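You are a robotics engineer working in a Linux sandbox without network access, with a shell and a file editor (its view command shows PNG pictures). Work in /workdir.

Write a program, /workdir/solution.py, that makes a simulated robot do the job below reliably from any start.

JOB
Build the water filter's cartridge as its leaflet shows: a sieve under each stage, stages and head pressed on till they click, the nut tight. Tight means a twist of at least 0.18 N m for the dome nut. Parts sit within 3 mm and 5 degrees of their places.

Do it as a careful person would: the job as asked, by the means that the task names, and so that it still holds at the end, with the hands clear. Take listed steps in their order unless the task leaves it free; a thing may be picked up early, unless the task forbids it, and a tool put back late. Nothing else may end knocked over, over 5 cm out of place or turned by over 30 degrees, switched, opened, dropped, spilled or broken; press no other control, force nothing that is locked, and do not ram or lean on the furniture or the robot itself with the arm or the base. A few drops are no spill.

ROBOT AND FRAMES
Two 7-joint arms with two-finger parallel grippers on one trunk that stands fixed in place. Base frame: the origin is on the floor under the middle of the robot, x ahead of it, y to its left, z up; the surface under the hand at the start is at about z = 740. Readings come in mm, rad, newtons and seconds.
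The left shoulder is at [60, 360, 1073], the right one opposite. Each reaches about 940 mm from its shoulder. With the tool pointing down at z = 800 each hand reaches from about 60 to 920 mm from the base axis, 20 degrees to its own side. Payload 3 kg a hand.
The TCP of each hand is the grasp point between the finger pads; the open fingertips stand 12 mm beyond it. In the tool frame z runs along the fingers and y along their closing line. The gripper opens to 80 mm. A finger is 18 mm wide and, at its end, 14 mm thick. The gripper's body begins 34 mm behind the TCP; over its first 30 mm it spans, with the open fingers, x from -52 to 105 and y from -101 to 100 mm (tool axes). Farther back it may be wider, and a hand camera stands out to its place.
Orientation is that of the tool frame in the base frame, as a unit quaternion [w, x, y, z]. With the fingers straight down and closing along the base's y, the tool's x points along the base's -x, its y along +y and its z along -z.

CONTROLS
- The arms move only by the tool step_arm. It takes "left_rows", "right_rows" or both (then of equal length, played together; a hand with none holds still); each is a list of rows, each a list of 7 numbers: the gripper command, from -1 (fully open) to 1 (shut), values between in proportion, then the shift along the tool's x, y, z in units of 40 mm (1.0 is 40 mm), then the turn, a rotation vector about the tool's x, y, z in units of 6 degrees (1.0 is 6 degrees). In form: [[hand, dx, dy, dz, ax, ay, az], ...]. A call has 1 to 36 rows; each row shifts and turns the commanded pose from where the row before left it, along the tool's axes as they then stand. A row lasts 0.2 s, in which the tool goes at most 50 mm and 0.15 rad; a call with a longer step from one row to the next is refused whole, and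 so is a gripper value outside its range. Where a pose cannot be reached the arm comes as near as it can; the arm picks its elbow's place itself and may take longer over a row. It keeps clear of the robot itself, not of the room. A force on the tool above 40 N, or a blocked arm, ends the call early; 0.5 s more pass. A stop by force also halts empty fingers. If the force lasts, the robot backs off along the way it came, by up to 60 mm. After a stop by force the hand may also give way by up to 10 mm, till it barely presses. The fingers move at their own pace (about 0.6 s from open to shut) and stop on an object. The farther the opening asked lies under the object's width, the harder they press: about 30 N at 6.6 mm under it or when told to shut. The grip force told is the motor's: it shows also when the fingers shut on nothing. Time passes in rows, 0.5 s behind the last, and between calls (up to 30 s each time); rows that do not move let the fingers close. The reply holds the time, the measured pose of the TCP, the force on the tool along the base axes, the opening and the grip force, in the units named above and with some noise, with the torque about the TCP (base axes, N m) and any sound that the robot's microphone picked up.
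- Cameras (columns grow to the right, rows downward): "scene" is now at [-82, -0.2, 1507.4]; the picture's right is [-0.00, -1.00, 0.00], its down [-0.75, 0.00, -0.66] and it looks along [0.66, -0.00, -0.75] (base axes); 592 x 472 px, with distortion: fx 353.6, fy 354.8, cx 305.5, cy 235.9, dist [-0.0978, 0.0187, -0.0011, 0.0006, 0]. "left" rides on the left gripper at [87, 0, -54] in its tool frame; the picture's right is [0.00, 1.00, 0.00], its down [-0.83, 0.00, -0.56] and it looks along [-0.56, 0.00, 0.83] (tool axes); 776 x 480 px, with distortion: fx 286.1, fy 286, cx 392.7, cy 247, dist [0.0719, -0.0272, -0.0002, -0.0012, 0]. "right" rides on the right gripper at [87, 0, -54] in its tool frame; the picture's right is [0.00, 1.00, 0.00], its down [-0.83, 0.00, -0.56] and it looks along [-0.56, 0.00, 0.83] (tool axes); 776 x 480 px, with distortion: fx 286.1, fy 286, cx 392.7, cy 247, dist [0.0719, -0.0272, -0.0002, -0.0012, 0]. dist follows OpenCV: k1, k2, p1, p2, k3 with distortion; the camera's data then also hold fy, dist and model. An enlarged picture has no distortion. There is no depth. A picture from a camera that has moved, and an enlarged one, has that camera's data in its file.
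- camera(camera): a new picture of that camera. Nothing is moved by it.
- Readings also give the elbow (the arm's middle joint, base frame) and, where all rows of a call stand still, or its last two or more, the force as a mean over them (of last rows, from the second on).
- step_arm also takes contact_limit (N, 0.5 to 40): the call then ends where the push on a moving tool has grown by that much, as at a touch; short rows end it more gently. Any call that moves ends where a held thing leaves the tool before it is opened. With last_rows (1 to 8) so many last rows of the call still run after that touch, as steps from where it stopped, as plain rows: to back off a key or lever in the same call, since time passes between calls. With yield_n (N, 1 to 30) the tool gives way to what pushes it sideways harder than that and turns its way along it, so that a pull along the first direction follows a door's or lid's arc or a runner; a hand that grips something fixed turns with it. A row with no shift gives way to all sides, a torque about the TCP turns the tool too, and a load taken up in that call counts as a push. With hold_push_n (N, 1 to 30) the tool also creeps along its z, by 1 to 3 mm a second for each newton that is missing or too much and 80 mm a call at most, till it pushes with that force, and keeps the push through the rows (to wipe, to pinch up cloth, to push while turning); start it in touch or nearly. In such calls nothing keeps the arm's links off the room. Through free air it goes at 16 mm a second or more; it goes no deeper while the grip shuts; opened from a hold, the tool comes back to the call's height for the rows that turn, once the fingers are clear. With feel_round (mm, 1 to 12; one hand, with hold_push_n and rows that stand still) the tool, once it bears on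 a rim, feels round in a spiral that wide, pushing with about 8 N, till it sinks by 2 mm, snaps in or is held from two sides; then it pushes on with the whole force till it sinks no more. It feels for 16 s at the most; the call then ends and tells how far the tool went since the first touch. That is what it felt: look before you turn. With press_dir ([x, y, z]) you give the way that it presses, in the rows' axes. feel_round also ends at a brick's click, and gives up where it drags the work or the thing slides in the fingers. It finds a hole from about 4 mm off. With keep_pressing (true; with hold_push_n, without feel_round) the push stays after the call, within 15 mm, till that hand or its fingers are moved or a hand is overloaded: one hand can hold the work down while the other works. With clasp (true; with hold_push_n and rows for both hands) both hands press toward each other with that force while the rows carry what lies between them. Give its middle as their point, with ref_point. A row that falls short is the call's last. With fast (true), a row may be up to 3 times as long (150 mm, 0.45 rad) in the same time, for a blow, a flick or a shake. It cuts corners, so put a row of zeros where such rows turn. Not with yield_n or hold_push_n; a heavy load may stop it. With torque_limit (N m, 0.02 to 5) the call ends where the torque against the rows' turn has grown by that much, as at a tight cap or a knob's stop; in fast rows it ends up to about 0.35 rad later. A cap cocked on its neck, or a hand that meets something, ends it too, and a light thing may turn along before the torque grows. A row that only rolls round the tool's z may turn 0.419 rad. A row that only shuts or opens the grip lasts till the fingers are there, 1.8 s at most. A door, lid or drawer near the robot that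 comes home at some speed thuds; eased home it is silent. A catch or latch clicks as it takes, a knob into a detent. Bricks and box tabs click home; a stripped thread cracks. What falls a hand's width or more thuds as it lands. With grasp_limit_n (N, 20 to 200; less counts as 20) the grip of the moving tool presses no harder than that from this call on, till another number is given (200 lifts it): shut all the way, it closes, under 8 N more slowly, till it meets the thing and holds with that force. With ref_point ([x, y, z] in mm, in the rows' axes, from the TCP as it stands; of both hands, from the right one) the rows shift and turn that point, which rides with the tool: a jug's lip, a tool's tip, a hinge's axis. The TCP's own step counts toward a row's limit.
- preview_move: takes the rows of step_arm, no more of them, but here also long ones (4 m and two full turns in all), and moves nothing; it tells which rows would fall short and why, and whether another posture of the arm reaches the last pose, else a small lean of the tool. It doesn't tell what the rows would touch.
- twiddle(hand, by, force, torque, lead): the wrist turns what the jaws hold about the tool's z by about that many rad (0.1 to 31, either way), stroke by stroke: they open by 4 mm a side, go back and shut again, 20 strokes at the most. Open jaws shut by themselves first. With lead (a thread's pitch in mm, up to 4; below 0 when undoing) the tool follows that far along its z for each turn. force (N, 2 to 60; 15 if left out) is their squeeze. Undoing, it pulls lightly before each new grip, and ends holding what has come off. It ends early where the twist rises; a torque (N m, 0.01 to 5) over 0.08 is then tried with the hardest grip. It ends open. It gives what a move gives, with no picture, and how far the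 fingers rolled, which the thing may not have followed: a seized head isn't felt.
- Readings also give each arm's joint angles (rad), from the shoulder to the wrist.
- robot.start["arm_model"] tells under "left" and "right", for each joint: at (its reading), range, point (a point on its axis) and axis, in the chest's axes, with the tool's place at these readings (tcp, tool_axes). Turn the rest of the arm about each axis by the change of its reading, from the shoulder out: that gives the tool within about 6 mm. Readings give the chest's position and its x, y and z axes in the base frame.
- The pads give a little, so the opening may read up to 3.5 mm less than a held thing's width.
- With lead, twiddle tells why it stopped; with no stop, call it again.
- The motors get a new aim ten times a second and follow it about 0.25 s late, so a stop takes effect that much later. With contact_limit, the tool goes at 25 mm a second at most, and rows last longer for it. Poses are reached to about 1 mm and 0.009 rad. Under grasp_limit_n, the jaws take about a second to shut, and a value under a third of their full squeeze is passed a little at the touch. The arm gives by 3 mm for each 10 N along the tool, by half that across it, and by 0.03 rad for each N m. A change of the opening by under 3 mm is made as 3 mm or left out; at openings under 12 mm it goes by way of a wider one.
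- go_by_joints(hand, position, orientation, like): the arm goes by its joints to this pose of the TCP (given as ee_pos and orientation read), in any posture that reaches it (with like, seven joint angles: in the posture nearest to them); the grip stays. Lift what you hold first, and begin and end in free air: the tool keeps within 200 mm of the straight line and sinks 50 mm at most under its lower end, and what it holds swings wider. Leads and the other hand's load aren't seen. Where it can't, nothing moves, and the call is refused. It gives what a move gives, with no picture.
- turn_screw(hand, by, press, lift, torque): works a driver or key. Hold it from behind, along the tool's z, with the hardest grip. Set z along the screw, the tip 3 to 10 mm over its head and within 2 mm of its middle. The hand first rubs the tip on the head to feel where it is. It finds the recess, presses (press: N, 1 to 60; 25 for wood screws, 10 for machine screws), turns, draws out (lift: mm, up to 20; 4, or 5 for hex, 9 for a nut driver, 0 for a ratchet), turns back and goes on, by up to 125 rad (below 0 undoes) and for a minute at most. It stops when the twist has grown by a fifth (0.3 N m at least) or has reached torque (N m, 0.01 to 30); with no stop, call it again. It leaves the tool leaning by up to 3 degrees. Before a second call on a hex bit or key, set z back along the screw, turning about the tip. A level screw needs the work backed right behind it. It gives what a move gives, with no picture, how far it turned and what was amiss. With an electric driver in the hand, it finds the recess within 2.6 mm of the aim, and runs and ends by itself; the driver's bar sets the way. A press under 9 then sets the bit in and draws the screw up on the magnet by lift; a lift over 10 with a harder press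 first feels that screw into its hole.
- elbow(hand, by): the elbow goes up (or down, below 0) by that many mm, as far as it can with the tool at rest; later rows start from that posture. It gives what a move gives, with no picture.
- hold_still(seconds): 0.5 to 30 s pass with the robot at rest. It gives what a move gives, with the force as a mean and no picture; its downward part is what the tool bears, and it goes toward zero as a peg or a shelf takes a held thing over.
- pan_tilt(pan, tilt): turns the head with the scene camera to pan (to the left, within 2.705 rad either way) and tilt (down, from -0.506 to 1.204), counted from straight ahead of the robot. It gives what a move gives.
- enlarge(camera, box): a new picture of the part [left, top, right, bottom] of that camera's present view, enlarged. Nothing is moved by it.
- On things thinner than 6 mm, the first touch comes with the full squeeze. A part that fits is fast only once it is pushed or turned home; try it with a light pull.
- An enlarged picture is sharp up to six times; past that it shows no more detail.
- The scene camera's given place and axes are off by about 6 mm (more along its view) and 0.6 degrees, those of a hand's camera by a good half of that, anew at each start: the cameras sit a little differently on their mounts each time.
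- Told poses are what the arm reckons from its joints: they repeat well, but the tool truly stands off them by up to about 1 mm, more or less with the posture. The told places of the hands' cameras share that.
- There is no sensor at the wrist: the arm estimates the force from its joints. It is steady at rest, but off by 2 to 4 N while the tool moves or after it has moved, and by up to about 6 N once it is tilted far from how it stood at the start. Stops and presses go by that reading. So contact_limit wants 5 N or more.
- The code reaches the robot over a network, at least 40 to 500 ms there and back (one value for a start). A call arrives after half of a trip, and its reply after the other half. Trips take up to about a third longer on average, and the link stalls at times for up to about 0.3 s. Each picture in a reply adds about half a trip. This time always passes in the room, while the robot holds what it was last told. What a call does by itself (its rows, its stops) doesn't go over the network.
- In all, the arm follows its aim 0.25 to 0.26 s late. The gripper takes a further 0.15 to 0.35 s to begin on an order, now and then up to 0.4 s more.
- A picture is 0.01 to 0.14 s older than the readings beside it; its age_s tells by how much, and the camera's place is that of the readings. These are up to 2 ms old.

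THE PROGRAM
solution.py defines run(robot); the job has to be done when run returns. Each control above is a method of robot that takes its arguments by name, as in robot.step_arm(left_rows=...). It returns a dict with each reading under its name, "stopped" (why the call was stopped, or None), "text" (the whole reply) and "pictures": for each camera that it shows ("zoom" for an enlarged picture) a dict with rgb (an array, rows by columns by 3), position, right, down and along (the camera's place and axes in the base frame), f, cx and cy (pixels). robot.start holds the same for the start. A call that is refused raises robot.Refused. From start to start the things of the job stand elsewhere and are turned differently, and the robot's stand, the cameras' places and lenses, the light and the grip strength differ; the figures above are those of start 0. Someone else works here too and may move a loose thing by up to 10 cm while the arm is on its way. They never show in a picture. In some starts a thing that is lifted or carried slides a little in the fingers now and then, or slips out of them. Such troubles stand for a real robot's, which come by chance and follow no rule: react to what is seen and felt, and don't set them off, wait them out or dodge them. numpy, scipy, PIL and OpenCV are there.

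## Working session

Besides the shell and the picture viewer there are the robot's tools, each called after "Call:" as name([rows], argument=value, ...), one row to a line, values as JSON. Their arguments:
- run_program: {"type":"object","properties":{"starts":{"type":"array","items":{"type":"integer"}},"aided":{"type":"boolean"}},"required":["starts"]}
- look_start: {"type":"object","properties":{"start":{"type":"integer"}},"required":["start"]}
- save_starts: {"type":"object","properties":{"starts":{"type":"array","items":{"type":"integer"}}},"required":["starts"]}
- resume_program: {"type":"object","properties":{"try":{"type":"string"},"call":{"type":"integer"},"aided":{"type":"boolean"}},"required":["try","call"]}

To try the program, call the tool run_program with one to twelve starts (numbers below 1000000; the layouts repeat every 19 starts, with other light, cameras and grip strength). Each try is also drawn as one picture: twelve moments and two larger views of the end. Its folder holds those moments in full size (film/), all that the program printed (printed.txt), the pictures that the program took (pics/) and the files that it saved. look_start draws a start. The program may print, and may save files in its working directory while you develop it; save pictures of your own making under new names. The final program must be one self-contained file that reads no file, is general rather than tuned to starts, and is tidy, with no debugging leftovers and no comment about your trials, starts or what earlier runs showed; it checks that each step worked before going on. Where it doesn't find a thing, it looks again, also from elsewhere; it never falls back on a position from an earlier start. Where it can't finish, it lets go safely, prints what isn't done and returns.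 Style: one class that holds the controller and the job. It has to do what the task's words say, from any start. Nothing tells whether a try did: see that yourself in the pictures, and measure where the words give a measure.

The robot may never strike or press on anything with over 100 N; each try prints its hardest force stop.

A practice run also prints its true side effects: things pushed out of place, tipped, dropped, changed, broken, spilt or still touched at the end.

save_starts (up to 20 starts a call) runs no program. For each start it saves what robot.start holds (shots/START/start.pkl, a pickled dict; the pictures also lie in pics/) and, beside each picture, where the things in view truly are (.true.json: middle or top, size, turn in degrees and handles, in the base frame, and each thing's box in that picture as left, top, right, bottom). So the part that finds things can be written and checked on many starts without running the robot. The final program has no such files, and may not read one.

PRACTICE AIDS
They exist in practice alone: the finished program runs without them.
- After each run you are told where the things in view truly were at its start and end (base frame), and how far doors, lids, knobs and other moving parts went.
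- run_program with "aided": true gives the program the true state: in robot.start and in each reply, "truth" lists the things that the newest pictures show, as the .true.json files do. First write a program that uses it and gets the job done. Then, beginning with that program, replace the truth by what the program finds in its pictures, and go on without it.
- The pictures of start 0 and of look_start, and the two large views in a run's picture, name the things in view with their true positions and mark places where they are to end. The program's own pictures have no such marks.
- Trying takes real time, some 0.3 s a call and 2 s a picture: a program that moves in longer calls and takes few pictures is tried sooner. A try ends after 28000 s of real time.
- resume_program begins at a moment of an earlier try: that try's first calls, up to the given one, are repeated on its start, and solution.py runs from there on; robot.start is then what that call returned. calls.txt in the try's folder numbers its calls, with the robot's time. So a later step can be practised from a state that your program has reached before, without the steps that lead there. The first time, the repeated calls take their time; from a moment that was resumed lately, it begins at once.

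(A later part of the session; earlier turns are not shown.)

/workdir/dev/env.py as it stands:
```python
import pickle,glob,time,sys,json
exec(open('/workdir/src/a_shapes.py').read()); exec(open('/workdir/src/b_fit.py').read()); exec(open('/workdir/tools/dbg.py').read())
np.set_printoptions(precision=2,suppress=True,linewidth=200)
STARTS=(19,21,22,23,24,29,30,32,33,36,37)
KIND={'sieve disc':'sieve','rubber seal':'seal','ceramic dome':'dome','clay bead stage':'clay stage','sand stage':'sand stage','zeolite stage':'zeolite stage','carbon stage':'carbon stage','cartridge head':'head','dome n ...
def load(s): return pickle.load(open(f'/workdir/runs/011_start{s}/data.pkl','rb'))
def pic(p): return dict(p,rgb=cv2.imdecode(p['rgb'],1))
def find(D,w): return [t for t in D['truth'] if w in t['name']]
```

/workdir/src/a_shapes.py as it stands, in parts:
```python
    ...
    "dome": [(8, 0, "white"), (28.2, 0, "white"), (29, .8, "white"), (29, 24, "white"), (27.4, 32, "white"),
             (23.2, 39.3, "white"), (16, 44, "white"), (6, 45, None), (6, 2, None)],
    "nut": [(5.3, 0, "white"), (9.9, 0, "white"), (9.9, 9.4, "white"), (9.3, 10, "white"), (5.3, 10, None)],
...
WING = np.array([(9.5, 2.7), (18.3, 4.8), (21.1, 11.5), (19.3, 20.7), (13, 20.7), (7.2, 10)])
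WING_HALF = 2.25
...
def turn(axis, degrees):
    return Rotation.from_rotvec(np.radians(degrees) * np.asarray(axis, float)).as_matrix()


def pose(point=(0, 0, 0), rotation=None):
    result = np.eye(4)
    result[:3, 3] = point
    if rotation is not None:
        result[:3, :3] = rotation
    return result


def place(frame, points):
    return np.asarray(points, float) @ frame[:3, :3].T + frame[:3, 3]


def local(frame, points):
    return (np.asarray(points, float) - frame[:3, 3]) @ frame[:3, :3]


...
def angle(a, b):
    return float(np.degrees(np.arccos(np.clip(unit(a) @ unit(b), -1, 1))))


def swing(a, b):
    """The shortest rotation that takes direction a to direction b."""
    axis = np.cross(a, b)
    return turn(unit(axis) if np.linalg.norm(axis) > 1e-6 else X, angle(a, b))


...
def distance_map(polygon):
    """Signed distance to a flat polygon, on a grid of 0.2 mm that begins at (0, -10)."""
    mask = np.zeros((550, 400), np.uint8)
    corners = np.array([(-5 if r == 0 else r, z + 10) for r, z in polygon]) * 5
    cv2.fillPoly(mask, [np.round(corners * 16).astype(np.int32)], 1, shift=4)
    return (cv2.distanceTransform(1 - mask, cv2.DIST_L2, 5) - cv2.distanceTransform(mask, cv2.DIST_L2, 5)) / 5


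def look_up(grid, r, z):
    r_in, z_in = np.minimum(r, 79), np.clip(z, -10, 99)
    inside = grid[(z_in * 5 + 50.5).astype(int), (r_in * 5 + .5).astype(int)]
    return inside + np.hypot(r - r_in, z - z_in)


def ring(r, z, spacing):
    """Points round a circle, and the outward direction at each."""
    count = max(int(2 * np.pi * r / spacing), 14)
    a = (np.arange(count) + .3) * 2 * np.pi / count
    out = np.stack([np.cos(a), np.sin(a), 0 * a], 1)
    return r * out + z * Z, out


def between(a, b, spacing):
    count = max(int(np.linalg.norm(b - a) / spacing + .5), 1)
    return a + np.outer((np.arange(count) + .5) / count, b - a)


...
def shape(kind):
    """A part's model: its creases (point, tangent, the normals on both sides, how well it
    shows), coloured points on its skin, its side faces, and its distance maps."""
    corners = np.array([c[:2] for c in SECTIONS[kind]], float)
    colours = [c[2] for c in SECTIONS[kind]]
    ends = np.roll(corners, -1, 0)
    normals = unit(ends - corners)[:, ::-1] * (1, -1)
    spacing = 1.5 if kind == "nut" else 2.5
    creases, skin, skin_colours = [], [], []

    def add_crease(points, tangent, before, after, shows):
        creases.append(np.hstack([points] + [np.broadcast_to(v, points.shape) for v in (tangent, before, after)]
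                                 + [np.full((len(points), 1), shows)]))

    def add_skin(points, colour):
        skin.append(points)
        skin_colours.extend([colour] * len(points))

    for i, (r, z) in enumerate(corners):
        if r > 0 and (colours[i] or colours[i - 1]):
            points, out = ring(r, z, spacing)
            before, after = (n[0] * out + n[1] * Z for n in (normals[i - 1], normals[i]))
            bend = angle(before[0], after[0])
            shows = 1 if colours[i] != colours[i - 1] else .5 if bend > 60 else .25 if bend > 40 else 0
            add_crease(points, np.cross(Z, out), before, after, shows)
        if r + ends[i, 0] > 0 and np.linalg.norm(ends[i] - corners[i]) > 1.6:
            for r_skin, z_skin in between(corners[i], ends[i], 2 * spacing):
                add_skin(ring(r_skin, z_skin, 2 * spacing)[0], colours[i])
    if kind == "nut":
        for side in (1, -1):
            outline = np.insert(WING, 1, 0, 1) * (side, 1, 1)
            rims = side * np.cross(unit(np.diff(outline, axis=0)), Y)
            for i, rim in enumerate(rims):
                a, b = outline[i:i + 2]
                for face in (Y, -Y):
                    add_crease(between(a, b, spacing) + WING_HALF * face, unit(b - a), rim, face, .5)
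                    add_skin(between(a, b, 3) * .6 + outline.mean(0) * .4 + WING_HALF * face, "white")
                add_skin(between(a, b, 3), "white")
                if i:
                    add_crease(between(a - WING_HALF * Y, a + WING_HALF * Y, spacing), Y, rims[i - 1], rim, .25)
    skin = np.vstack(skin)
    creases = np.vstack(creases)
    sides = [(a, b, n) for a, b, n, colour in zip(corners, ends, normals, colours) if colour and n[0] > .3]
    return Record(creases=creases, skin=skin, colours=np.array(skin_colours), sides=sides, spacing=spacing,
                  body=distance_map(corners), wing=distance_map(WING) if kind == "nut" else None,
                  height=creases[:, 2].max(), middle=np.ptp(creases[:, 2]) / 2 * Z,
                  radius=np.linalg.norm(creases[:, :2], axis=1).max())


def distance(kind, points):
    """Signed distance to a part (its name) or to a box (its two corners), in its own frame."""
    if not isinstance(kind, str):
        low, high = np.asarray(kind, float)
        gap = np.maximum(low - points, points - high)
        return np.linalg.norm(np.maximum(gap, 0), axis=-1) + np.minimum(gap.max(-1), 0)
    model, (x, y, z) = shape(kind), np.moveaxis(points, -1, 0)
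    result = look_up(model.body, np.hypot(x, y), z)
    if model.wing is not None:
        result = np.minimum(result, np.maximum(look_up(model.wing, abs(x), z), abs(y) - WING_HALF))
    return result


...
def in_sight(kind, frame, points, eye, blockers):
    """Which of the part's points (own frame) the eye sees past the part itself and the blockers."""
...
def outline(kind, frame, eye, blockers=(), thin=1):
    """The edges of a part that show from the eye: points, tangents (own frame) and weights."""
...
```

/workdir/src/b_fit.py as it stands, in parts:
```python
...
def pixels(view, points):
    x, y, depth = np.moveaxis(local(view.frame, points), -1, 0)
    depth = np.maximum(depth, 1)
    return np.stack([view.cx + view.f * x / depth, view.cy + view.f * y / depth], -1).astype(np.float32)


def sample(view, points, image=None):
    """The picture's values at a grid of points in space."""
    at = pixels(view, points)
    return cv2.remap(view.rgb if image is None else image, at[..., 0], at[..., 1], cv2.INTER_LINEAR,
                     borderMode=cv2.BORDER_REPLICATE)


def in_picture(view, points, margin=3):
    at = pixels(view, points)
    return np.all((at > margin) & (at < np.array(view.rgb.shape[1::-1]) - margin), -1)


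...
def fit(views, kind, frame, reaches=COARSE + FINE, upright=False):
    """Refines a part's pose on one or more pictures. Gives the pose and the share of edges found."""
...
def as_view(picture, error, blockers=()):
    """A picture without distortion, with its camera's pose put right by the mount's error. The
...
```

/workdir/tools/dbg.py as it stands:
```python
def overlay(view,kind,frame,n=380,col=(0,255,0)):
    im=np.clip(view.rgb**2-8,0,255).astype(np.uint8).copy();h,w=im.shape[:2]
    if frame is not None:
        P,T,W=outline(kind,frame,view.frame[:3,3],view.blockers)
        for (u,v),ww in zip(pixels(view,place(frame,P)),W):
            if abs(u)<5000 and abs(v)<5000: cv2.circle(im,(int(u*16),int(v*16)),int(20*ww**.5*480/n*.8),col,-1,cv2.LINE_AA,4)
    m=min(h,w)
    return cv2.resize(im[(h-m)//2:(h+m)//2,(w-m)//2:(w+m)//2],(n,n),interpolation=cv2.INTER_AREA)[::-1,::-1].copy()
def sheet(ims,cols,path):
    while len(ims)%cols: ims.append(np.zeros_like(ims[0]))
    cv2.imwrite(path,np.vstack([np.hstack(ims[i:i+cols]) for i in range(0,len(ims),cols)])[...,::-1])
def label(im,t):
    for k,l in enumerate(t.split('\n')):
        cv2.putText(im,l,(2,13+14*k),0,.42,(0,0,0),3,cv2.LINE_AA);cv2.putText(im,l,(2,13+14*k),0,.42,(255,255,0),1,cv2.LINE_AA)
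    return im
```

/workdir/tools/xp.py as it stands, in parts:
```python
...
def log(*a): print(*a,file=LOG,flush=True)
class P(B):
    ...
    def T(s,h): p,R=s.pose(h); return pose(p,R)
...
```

View /workdir/view/a.png

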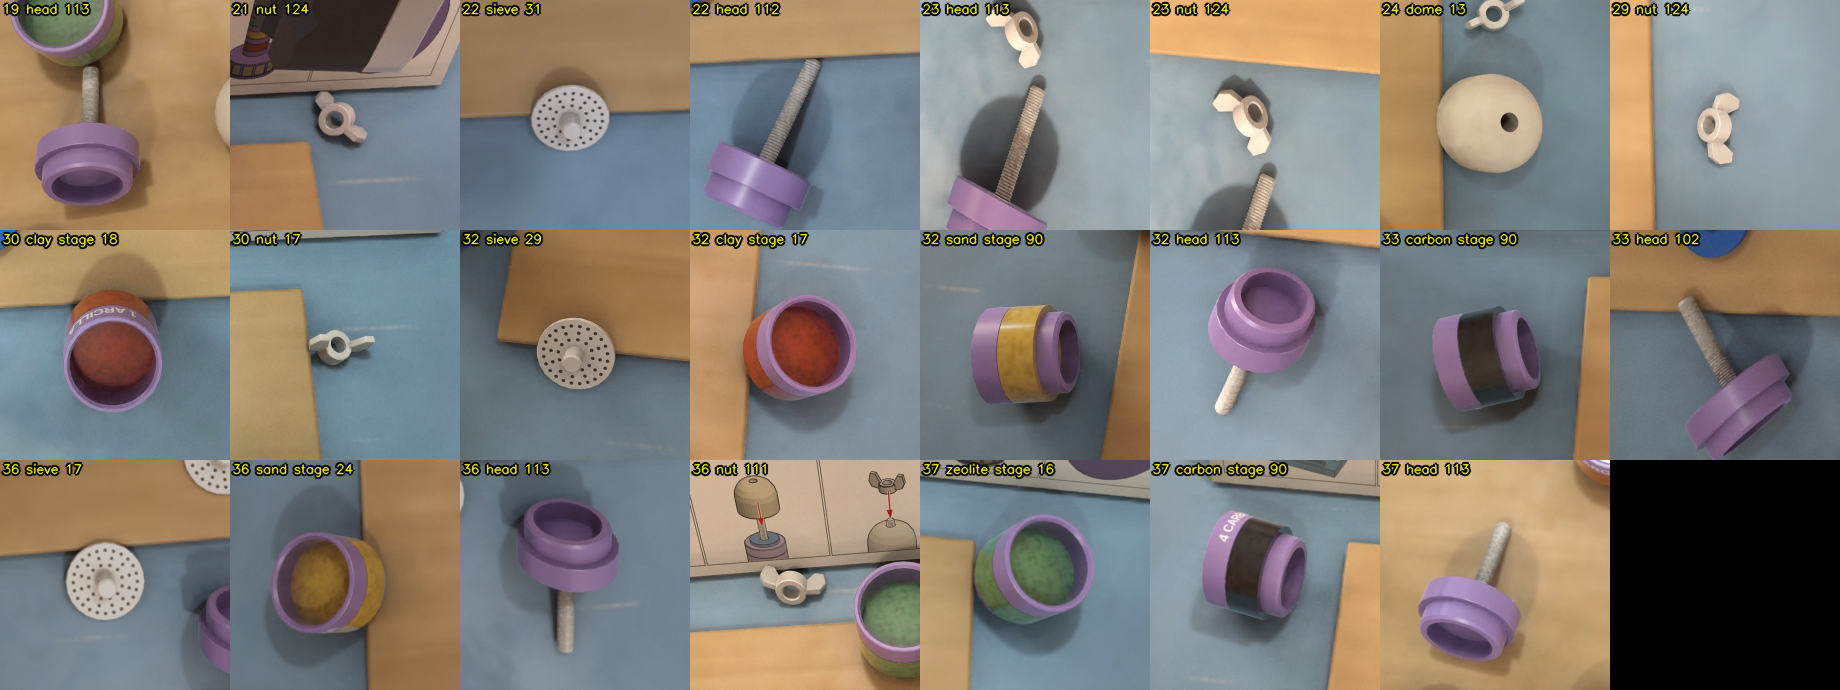

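```bash
cd /workdir && python3 - <<'EOF'
s=open('src/a_shapes.py').read()
s=s.replace('''        if r + ends[i, 0] > 0 and np.linalg.norm(ends[i] - corners[i]) > 1.6:
            for r_skin, z_skin in between(corners[i], ends[i], 2 * spacing):
                add_skin(ring(r_skin, z_skin, 2 * spacing)[0], colours[i])
''','''        if r + ends[i, 0] > 0:
            for r_skin, z_skin in between(corners[i], ends[i], grain):
                add_skin(ring(r_skin, z_skin, grain)[0], colours[i])
''')
s=s.replace('''    spacing = 1.5 if kind == "nut" else 2.5
''','''    spacing = 1.5 if kind == "nut" else 2.5
    grain = {"nut": .7, "cage": 2}.get(kind, 1.2)
''')
s=s.replace('''                    add_skin(between(a, b, 3) * .6 + outline.mean(0) * .4 + WING_HALF * face, "white")
                add_skin(between(a, b, 3), "white")
''','')
s=s.replace('''    if kind == "nut":
        for side in (1, -1):
''','''    if kind == "nut":
        block = np.mgrid[-22:22:grain, -WING_HALF:WING_HALF:7j, 0:22:grain].reshape(3, -1).T
        add_skin(block[look_up(distance_map(WING), abs(block[:, 0]), block[:, 2]) < 0], "white")
        for side in (1, -1):
''')
s=s.replace("sides=sides, spacing=spacing,","sides=sides, spacing=spacing,\n                  cell=grain * 1.5,")
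s=s.replace('''(16, 44, "white"), (6, 45, None), (6, 2, None)]''','''(16, 44, "white"), (6, 45, "black"), (6, 2, None)]''')
open('src/a_shapes.py','w').write(s)
EOF
cat > /tmp/v7.py <<'EOF'
exec(open('/workdir/dev/env.py').read())
E=pickle.load(open('dev/err.pkl','rb'))
S={}
def feat(rgb):
    l=2*np.log(rgb); return np.stack([l[...,0]-l[...,2],(l[...,0]+l[...,2])/2-l[...,1],l.mean(-1)],-1)
G=np.array([[.39,-.02,0],[-.4,.02,0]])
def cast(rgb):
    f=feat(cv2.resize(rgb,(80,50),interpolation=cv2.INTER_AREA)).reshape(-1,3); off=np.array([.2,-.045,5.])
    for w in(.25,.15,.08):
        d=(f-off)[:,None]-G; k=np.exp(-.5*((d[...,0]/w)**2+(d[...,1]/(w/3))**2+(d[...,2]/.5)**2))
        off=off+(d*k[...,None]).sum((0,1))/(k.sum()+1)
    return off
for s in STARTS:
    D=load(s); o=[]
    for t,h,p in D['parts']:
        k=KIND[t['name']]; v=as_view(pic(p),E[s,h]); ref=cast(v.rgb); o.append(ref)
        if t['tilt']>2: continue
        F=pose(t['centre'][:2]+[t['foot_top_z'][0]],turn(Z,t['yaw']))
        F,q=fit([v],k,F); m=shape(k); sk=m.skin[::23]; co=m.colours[::23]; vis=in_sight(k,F,sk,v.frame[:3,3],()); c=feat(sample(v,place(F,sk[vis])[None])[0])-ref
        side=np.hypot(*sk[vis][:,:2].T)>28.8
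        for col in set(co[vis])-{None}:
            for sd in (0,1): S.setdefault(col+(k if col=='white' or k=='dome' else '')+('side'*sd),[]).append(c[(co[vis]==col)&(side==sd)])
        a=np.linspace(0,6.28,40); P=place(F,np.c_[np.cos(a),np.sin(a),0*a]*(m.radius+6)); P=P[in_sight(k,F,local(F,P),v.frame[:3,3],())]
        S.setdefault('shadow'+('wood' if F[2,3]>746 else 'table'),[]).append(feat(sample(v,P[None])[0])-ref)
    print(s,np.min(o,0),np.max(o,0))
for k,v in sorted(S.items()):
    v=np.vstack(v)
    if len(v): print(k,len(v),np.percentile(v,[10,25,50,75,90],axis=0).T.round(2).tolist())
EOF
python3 /tmp/v7.py
```

```text
19 [ 0.17 -0.05  4.9 ] [ 0.31 -0.04  5.12]
21 [ 0.18 -0.05  4.92] [ 0.25 -0.01  5.03]
22 [ 0.05 -0.04  4.85] [ 0.12 -0.02  5.15]
23 [ 0.15 -0.05  4.98] [ 0.31 -0.04  5.17]
24 [ 0.21 -0.06  4.88] [ 0.26 -0.05  5.18]
29 [ 0.15 -0.05  4.95] [ 0.29 -0.04  5.24]
30 [ 0.08 -0.07  4.92] [ 0.21 -0.05  5.16]
32 [ 0.19 -0.05  4.76] [ 0.27 -0.03  5.07]
33 [ 0.21 -0.06  4.77] [ 0.28 -0.04  5.04]
36 [ 0.17 -0.05  4.78] [ 0.26 -0.03  5.15]
37 [ 0.1  -0.06  4.97] [ 0.24 -0.03  5.18]
black 512 [[-0.17, -0.15, -0.09, -0.06, -0.03], [0.02, 0.04, 0.05, 0.08, 0.18], [-1.08, -0.93, -0.78, 0.18, 0.54]]
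blackdome 197 [[-0.01, 0.01, 0.06, 0.16, 0.29], [-0.02, 0.0, 0.02, 0.03, 0.04], [-1.65, -1.02, -0.53, 0.33, 0.37]]
blackside 485 [[-0.02, 0.3, 0.46, 0.51, 0.54], [-0.04, -0.03, -0.01, 0.03, 0.11], [-0.75, -0.57, -0.31, -0.2, -0.06]]
blue 654 [[-1.15, -1.12, -1.08, -0.69, -0.45], [0.05, 0.06, 0.07, 0.11, 0.15], [-0.61, -0.43, -0.34, -0.31, -0.28]]
green 552 [[-0.15, -0.12, -0.1, -0.08, -0.06], [-0.22, -0.2, -0.18, -0.13, -0.07], [-0.65, -0.44, -0.33, -0.21, -0.09]]
greenside 530 [[-0.11, 0.25, 0.36, 0.41, 0.45], [-0.17, -0.14, -0.09, -0.01, 0.13], [-0.61, -0.48, -0.31, -0.17, -0.06]]
purple 3297 [[-0.29, -0.25, -0.21, -0.12, 0.12], [0.1, 0.19, 0.26, 0.3, 0.38], [-0.83, -0.63, -0.16, 0.03, 0.17]]
purpleside 3013 [[-0.28, -0.26, -0.2, 0.01, 0.15], [0.12, 0.17, 0.23, 0.27, 0.29], [-0.31, -0.17, -0.02, 0.13, 0.19]]
red 516 [[0.07, 0.26, 0.46, 0.58, 0.69], [0.12, 0.18, 0.23, 0.27, 0.35], [-0.73, -0.57, -0.43, -0.24, 0.04]]
redside 458 [[-0.23, -0.02, 0.46, 0.68, 0.84], [-0.01, 0.03, 0.07, 0.13, 0.18], [-0.61, -0.46, -0.29, -0.12, -0.04]]
shadowtable 1342 [[-0.41, -0.38, 0.34, 0.39, 0.43], [-0.02, -0.02, -0.0, 0.02, 0.03], [-0.36, -0.12, -0.01, 0.03, 0.06]]
shadowwood 2666 [[0.29, 0.36, 0.38, 0.41, 0.47], [-0.03, -0.02, -0.01, -0.0, 0.01], [-0.34, -0.19, -0.06, 0.0, 0.04]]
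whitedome 1251 [[0.0, 0.02, 0.06, 0.11, 0.16], [0.01, 0.02, 0.02, 0.03, 0.03], [-0.01, 0.11, 0.22, 0.31, 0.35]]
whitedomeside 653 [[0.08, 0.14, 0.2, 0.25, 0.3], [0.0, 0.01, 0.02, 0.03, 0.04], [-0.37, -0.24, -0.12, -0.01, 0.09]]
whitehead 141 [[-0.13, -0.09, -0.04, 0.02, 0.06], [0.03, 0.04, 0.05, 0.09, 0.12], [0.01, 0.08, 0.17, 0.27, 0.35]]
whitenut 653 [[-0.17, -0.09, -0.0, 0.12, 0.22], [0.01, 0.02, 0.03, 0.04, 0.05], [-0.16, -0.02, 0.1, 0.27, 0.39]]
whitesieve 2958 [[-0.13, -0.1, -0.07, -0.04, 0.01], [0.02, 0.03, 0.04, 0.04, 0.05], [0.02, 0.24, 0.35, 0.4, 0.43]]
yellow 489 [[-0.16, 0.36, 0.61, 0.66, 0.69], [-0.18, -0.16, -0.13, -0.03, 0.05], [-0.51, -0.32, -0.19, -0.07, 0.3]]
yellowside 503 [[-0.17, 0.2, 0.57, 0.78, 0.86], [-0.16, -0.13, -0.07, 0.02, 0.09], [-0.5, -0.41, -0.26, -0.12, 0.02]]
```

```bash
cd /workdir && cat > src/c_find.py <<'EOF'


# ---------------------------------------------------------------- finding parts by their colours

# Each colour's tones (warmth, purpleness, lightness) with their spreads. Shiny walls mirror the wood.
PALETTE = {
    "wood": [(.39, -.02, -.05, .07, .02, .2)],
    "table": [(-.39, .02, -.05, .07, .025, .3)],
    "white": [(-.05, .035, .25, .1, .025, .25), (.13, .025, -.02, .1, .02, .25)],
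    "purple": [(-.22, .26, -.1, .08, .08, .4), (.03, .21, -.3, .12, .07, .35)],
    "red": [(.5, .22, -.4, .17, .07, .3), (.65, .09, -.35, .17, .04, .3)],
    "yellow": [(.66, -.14, -.2, .15, .045, .3)],
    "green": [(-.1, -.18, -.3, .09, .055, .3), (.28, -.13, -.35, .12, .035, .3)],
    "black": [(-.08, .04, -.95, .16, .045, .3), (.4, -.01, -.8, .18, .03, .2)],
    "blue": [(-1.05, .07, -.35, .2, .05, .3)],
}


def tones(rgb):
    red, green, blue = np.moveaxis(2 * np.log(rgb), -1, 0)
    return np.stack([red - blue, (red + blue) / 2 - green, (red + green + blue) / 3], -1)


def colour_cast(rgb):
    """The picture's exposure and tint, judged by the wood and the table top in it."""
    seen = tones(cv2.resize(rgb, (80, 50), interpolation=cv2.INTER_AREA)).reshape(-1, 1, 3)
    known = np.array([PALETTE[name][0][:3] for name in ("wood", "table")])
    cast = np.array([.2, -.045, 5.05])
    for width in (.2, .12, .07):
        off = seen - cast - known
        weights = np.exp(-.5 * np.sum((off / (width, width / 3, .4)) ** 2, -1, keepdims=True))
        cast += np.sum(off * weights, (0, 1)) / (weights.sum() + 40)
    return cast


def colours_at(view, points):
    """For a grid of points in space: how surely the picture shows each colour there."""
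    rgb = cv2.GaussianBlur(view.rgb, (0, 0), .4 * max(np.linalg.norm(np.diff(pixels(view, points[0, :2]), axis=0)), 1))
    seen = tones(sample(view, points, rgb)) - colour_cast(view.rgb)
    likely = {name: sum((1 + np.sum(((seen - t[:3]) / t[3:]) ** 2, -1) / 8) ** -5.5 / np.prod(t[3:]) for t in entries)
              for name, entries in PALETTE.items()}
    total = sum(likely.values()) + .01
    return {name: (value / total * in_picture(view, points, 0)).astype(np.float32) for name, value in likely.items()}


def window(view, point, reach, cell):
    """A square grid about a point, across the line of sight."""
    axes = swing(view.frame[:3, 2], point - view.frame[:3, 3]) @ view.frame[:3, :3]
    half = int(reach / cell)
    down, right = np.mgrid[-half:half + 1, -half:half + 1][..., None] * cell
    return Record(frame=pose(view.frame[:3, 3], axes), f=np.linalg.norm(point - view.frame[:3, 3]) / cell,
                  cx=half, cy=half, points=point + right * axes[:, 0] + down * axes[:, 1])


def paint(grid, kind, frame):
    """The colours that the part would show in the grid's cells, as a mask for each."""
    model = shape(kind)
    points = place(frame, model.skin)
    order = np.argsort(-(points @ grid.frame[:3, 2]))
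    size = len(grid.points)
    column, row = np.clip(pixels(grid, points[order]) + 1.5, 0, size + 1).astype(int).T
    image = np.full((size + 2, size + 2), -1)
    image[row, column] = model.skin_colours[order]
    return {name: (image[1:-1, 1:-1] == i).astype(np.float32) for i, name in enumerate(model.colours) if name}


def likeness(view, kind, frame):
    """How far the picture has the part's colours where the part would show them (0 to 1)."""
    model = shape(kind)
    grid = window(view, place(frame, model.middle), model.reach + 2, model.cell)
    seen, masks = colours_at(view, grid.points), paint(grid, kind, frame)
    open_to = in_picture(view, grid.points)
    shares = [np.sum(seen[name] * mask) / (np.sum(mask * open_to) + 1) for name, mask in masks.items()]
    areas = [np.sum(mask * open_to) ** .7 for mask in masks.values()]
    return float(np.dot(shares, areas) / (np.sum(areas) + 1))


def attitudes(kind, step):
    """Ways that a part may lie in, about step degrees apart."""
    found = []
    for tilt in np.arange(0, 1 if kind == "cage" else 181, step):
        for heading in np.arange(0, 1, 1 / max(round(360 * np.sin(np.radians(tilt)) / step), 1)) * 360:
            lying = turn(Z, heading) @ turn(X, tilt)
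            spins = np.arange(0, 180, step) if kind == "nut" else [0]
            found += [lying @ turn(Z, spin) for spin in spins]
    return [r for r in found if kind != "nut" or abs(r[2, 0]) < .6]


def recognise(view, kind, point, floor, slack=30, tries=10):
    """Seeks a part near a point, lying any way on the given floor. Gives its pose and a mark (0 to 1)."""
    model, eye = shape(kind), view.frame[:3, 3]
    wide, tight = (window(view, point, model.reach + more, model.cell) for more in (slack + 3, 3))
    gains = {name: 2 * value - 1 for name, value in colours_at(view, wide.points).items()}

    def resting(rotation, through):
        height = floor - ((model.creases[:, :3] - model.middle) @ rotation[2]).min()
        middle = eye + (through - eye) * (height - eye[2]) / (through[2] - eye[2])
        return pose(middle - rotation @ model.middle, rotation)

    def best_place(rotation):
        masks = paint(tight, kind, resting(rotation, point))
        score = sum(cv2.matchTemplate(gains[name], mask, cv2.TM_CCORR) for name, mask in masks.items())
        row, column = np.unravel_index(score.argmax(), score.shape)
        return score.max(), resting(rotation, wide.points[row + tight.cy, column + tight.cx])

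    starts = []
    for score, frame in sorted(map(best_place, attitudes(kind, 18)), key=lambda found: -found[0]):
        if score > 0 and len(starts) < tries and all(unlike(kind, frame, other) > 20 for other in starts):
            starts.append(frame)
    results = [(0, pose(point))]
    for frame in starts:
        near = [frame[:3, :3] @ turn(X, a) @ turn(Y, b) for a in (-7, 0, 7) for b in (-7, 0, 7)]
        frame = frame if kind == "cage" else max(map(best_place, near), key=lambda found: found[0])[1]
        frame, edges = fit([view], kind, frame, upright=kind == "cage")
        results.append((edges * likeness(view, kind, frame) ** .5, frame))
    mark, frame = max(results, key=lambda found: found[0])
    return frame, mark


def unlike(kind, a, b):
    """By how many degrees two poses of a part differ."""
    wings = min(angle(a[:3, 0], side * b[:3, 0]) for side in (1, -1)) if kind == "nut" else 0
    return max(angle(a[:3, 2], b[:3, 2]), wings)
EOF
python3 - <<'EOF'
s=open('/workdir/src/a_shapes.py').read()
old=s[s.index("    return Record(creases=creases"):s.index("def distance(kind")]
new='''    names, middle = list(dict.fromkeys(skin_colours)), np.ptp(creases[:, 2]) / 2 * Z
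    return Record(creases=creases, sides=sides, spacing=spacing, cell=1.5 * grain,
                  skin=skin, colours=names, skin_colours=np.array([names.index(c) for c in skin_colours]),
                  body=distance_map(corners), wing=distance_map(WING) if kind == "nut" else None,
                  height=2 * middle[2], middle=middle, radius=np.linalg.norm(creases[:, :2], axis=1).max(),
                  reach=np.linalg.norm(creases[:, :3] - middle, axis=1).max())


'''
open('/workdir/src/a_shapes.py','w').write(s.replace(old,new))
s=open('/workdir/dev/env.py').read()
s=s.replace("exec(open('/workdir/src/a_shapes.py').read()); exec(open('/workdir/src/b_fit.py').read());","exec(''.join(open(f).read() for f in sorted(glob.glob('/workdir/src/*.py'))));")
open('/workdir/dev/env.py','w').write(s)
EOF
cat > dev/t_rec.py <<'EOF'
exec(open('/workdir/dev/env.py').read())
cv2.setNumThreads(1)
E=pickle.load(open('dev/err.pkl','rb'))
ims=[];rng=np.random.default_rng(0);St={};bad=[]
for s in STARTS[int(sys.argv[1])::2]:
    D=load(s)
    for t,h,p in D['parts']:
        k=KIND[t['name']]; v=as_view(pic(p),E[s,h]); t0=time.time()
        pt=np.array(t['centre'])+np.r_[rng.normal(0,5,2),0]
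        F,q=recognise(v,k,pt,746)
        e=place(F,shape(k).middle)-t['centre']; te=angle(F[:3,2],Z)-t['tilt']
        St.setdefault(k,[]).append([np.linalg.norm(e),abs(te),q,likeness(v,k,F),time.time()-t0])
        if np.linalg.norm(e)>5 or abs(te)>5 or q<.5:
            print(s,k,t['tilt'],e,round(te),round(q,2)); ims.append(label(overlay(v,k,F,300),f'{s} {k} {q:.2f} {te:.0f} {e[2]:.0f}'))
for k,v in St.items(): print(k,np.min(v,0),np.median(v,0),np.max(v,0))
if ims: sheet(ims,6,f'view/a{sys.argv[1]}.png')
EOF
export OMP_NUM_THREADS=1 OPENBLAS_NUM_THREADS=1; python3 dev/t_rec.py 0 > /tmp/o0 2>&1 & python3 dev/t_rec.py 1 > /tmp/o1 2>&1; wait; cat /tmp/o0 /tmp/o1
```

```text
19 sieve 0 [ -2.08  -1.6  -16.15] 164 0.86
19 sieve 0 [  0.99   0.67 -15.67] 176 0.88
19 sieve 0 [ -5.03  -3.76 -15.47] 135 0.77
19 sieve 0 [ -3.21   1.23 -14.33] 152 0.84
19 seal 0 [ 3.12  0.78 -0.86] 178 0.79
19 cage 0 [  2.71 -17.06 -54.76] 0 0.25
22 sieve 0 [ -0.43  -2.01 -16.51] 164 0.86
22 sieve 0 [  0.9   -0.33 -15.66] 172 0.86
22 sieve 31 [  2.77   2.85 -13.06] 118 0.82
22 sieve 0 [  1.54   3.43 -14.04] 153 0.85
22 seal 0 [ 0.2   0.47 -0.6 ] 178 0.77
22 carbon stage 0 [ 1.32 -1.57 22.75] 0 0
22 nut 0 [  9.52   8.75 -29.8 ] 156 0.62
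22 cage 0 [ -7.76 -13.   -49.06] 0 0.19
24 sieve 0 [ -2.67  -3.72 -14.12] 157 0.84
24 sieve 0 [  0.04  -0.4  -14.62] 177 0.88
24 sieve 0 [ -1.86  -5.61 -14.91] 178 0.71
24 sieve 0 [ -3.49   2.33 -14.18] 180 0.79
24 clay stage 0 [-5.77 -0.23  5.24] 17 0.63
24 sand stage 0 [-4.3  -1.59  6.07] 14 0.59
24 cage 0 [  2.83  -4.34 -31.25] 0 0.35
30 sieve 0 [  6.32  -4.95 -14.47] 138 0.79
30 sieve 0 [  3.65  -0.24 -15.49] 179 0.84
30 sieve 0 [  0.99  -4.61 -17.46] 177 0.79
30 sieve 0 [  0.98  -3.41 -16.04] 166 0.87
30 seal 0 [ 0.91 -0.56  0.76] 169 0.8
30 dome 0 [ 6.06  1.87 -2.45] 1 0.75
30 sand stage 0 [ 3.5  -4.12 -2.17] 0 0.78
30 head 0 [ 1.61 -0.28 -5.97] 1 0.7
30 nut 17 [ 0.01 -6.06 -7.81] -1 0.7
30 cage 0 [  4.58  14.58 -55.64] 0 0.26
33 sieve 0 [ -0.49  -2.57 -15.48] 160 0.85
33 sieve 0 [  0.83   0.36 -13.91] 172 0.88
33 sieve 0 [ -8.58   0.82 -12.47] 121 0.76
33 sieve 0 [ -2.16   4.25 -12.35] 155 0.84
33 seal 0 [-1.77  0.69 -0.37] 179 0.74
33 sand stage 0 [ 4.22  5.82 22.75] 0 0
33 nut 0 [-1.5   2.94 -4.53] 0 0.67
33 cage 0 [ -3.53 -15.15 -46.2 ] 0 0.25
37 sieve 0 [  9.06  -3.7  -14.37] 137 0.8
37 sieve 0 [  5.86  -1.04 -14.01] 149 0.83
37 sieve 0 [  5.24  -4.96 -14.97] 154 0.86
37 sieve 0 [ -0.49  -4.58 -15.48] 166 0.86
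37 seal 0 [-1.92  0.33 -0.03] 179 0.78
37 clay stage 0 [ 1.86  1.91 22.75] 0 0
37 sand stage 0 [ 1.6  -1.79 22.75] 0 0
37 carbon stage 90 [-1.97  4.26  1.71] 1 0.56
37 head 113 [-0.99  2.3  -5.57] 1 0.51
37 nut 0 [  3.16  -4.31 -19.55] 164 0.6
37 cage 0 [ -2.25  22.74 -58.76] 0 0.19
sieve [ 13.24 118.01   0.71   0.92   0.36] [ 15.71 161.96   0.84   0.96   0.4 ] [ 18.08 179.53   0.88   0.97   0.43]
seal [0.79 1.24 0.74 0.85 0.41] [  1.94 178.3    0.78   0.86   0.41] [  3.33 179.47   0.8    0.88   0.43]
dome [0.26 0.72 0.65 0.86 0.73] [1.09 1.15 0.76 0.9  0.76] [6.79 2.13 0.82 0.94 0.78]
clay stage [1.17 0.   0.   0.17 0.2 ] [2.15 0.19 0.66 0.8  1.07] [22.91 17.49  0.76  0.89  1.09]
sand stage [1.62 0.   0.   0.1  0.2 ] [6.71 0.09 0.66 0.75 0.93] [23.86 13.9   0.78  0.83  1.14]
zeolite stage [0.79 0.17 0.6  0.73 1.01] [2.67 0.31 0.72 0.83 1.08] [4.07 0.46 0.78 0.87 1.12]
carbon stage [1.26 0.   0.   0.09 0.22] [3.2  0.41 0.67 0.82 1.08] [22.84  1.18  0.79  0.86  1.12]
head [1.31 0.25 0.51 0.83 0.86] [4.53 0.75 0.58 0.9  1.04] [6.19 1.46 0.78 0.92 1.1 ]
nut [1.83 0.16 0.6  0.76 0.91] [7.75 0.93 0.69 0.89 0.93] [ 32.49 164.23   0.74   0.94   0.93]
cage [31.68  0.    0.19  0.99  0.12] [54.38  0.    0.25  0.99  0.13] [63.04  0.    0.35  0.99  0.13]
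21 sieve 0 [ -0.43   5.07 -18.01] 178 0.75
21 sieve 0 [  2.88  -7.41 -13.96] 124 0.77
21 sieve 0 [ -0.1   -3.94 -15.53] 178 0.77
21 sieve 0 [  1.51  -1.37 -15.13] 165 0.86
21 seal 0 [ 0.    0.57 -0.39] 179 0.84
21 carbon stage 0 [  5.52  -2.65 -15.29] 1 0.45
21 head 0 [ 1.07 -0.15 -5.75] 0 0.67
21 nut 124 [ 16.18 -26.36  23.8 ] -24 0.28
21 cage 0 [  3.77  10.01 -49.03] 0 0.23
23 sieve 0 [ -1.32  -5.12 -13.83] 138 0.8
23 sieve 0 [ -0.42  -2.49 -15.72] 159 0.85
23 sieve 0 [ -9.56  -2.23 -12.48] 117 0.76
23 sieve 0 [ -2.65   1.73 -15.18] 173 0.88
23 clay stage 0 [-2.73 -3.08  0.05] 11 0.68
23 zeolite stage 0 [ 1.5   0.73 -4.88] 1 0.63
23 carbon stage 0 [ 1.32 -1.57 22.75] 0 0
23 head 113 [ 7.29  9.8  41.5 ] -113 0
23 nut 124 [-3.18  1.94 -7.53] 1 0.71
23 cage 0 [  3.74  17.98 -50.6 ] 0 0.25
29 sieve 0 [  3.37  -1.06 -16.52] 161 0.85
29 sieve 0 [  0.77   1.6  -14.34] 172 0.88
29 sieve 0 [  0.12  -1.56 -15.98] 164 0.87
29 sieve 0 [  7.64   1.06 -15.24] 137 0.79
29 clay stage 0 [-0.79  3.46 -1.33] 6 0.69
29 nut 124 [-0.99 -0.65 -6.75] 1 0.78
29 cage 0 [  3.63  -7.54 -41.23] 0 0.31
32 sieve 0 [  0.2   -0.1  -15.57] 178 0.81
32 sieve 0 [  0.37   0.19 -14.77] 178 0.85
32 sieve 0 [ -0.11  -0.96 -15.53] 167 0.88
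32 sieve 29 [  3.48   0.58 -13.86] 122 0.83
32 seal 0 [ 2.43  0.7  -0.44] 178 0.78
32 carbon stage 0 [  4.02   4.07 -21.55] 7 0.48
32 nut 0 [-0.6   0.14 -8.4 ] 177 0.78
32 cage 0 [  1.61 -12.77 -43.72] 0 0.28
36 sieve 0 [ -0.12  -6.08 -13.76] 139 0.81
36 sieve 0 [  0.41  -2.86 -14.19] 156 0.86
36 sieve 0 [ -2.43  -4.43 -13.35] 151 0.85
36 sieve 17 [  0.52   0.46 -14.24] 146 0.74
36 seal 0 [-1.56 -0.33  1.02] 180 0.82
36 carbon stage 0 [  3.35  -5.23 -16.54] 1 0.39
36 nut 111 [ 19.59 -19.25  11.38] -27 0.27
36 cage 0 [  2.13  11.72 -40.18] 0 0.3
sieve [ 14.26 116.65   0.74   0.91   0.38] [ 15.53 160.07   0.84   0.96   0.4 ] [ 18.71 178.22   0.88   0.97   0.45]
seal [0.69 0.88 0.78 0.85 0.36] [  1.89 178.34   0.79   0.86   0.4 ] [  2.89 179.89   0.84   0.87   0.43]
dome [0.99 0.77 0.74 0.88 0.72] [2.03 1.23 0.77 0.9  0.73] [3.98 1.54 0.81 0.92 0.77]
clay stage [1.59 0.18 0.68 0.85 1.03] [2.67 0.25 0.7  0.88 1.08] [ 4.11 11.4   0.76  0.91  1.12]
sand stage [1.16 0.12 0.59 0.75 1.08] [2.29 0.38 0.74 0.82 1.12] [3.45 0.81 0.75 0.85 1.15]
zeolite stage [1.16 0.13 0.63 0.79 1.05] [1.39 0.19 0.71 0.82 1.11] [5.16 1.4  0.75 0.84 1.16]
carbon stage [2.95 0.   0.   0.09 0.2 ] [17.66  0.96  0.45  0.56  0.31] [22.84  7.09  0.75  0.87  1.14]
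head [2.69 0.07 0.   0.16 0.21] [4.01 0.35 0.6  0.9  1.06] [ 43.26 113.     0.74   0.92   1.07]
nut [6.86 0.87 0.27 0.86 0.88] [ 8.42 23.81  0.71  0.92  0.91] [ 39.03 177.27   0.78   0.97   0.92]
cage [41.91  0.    0.23  0.99  0.12] [45.57  0.    0.28  0.99  0.12] [53.82  0.    0.31  0.99  0.13]
```

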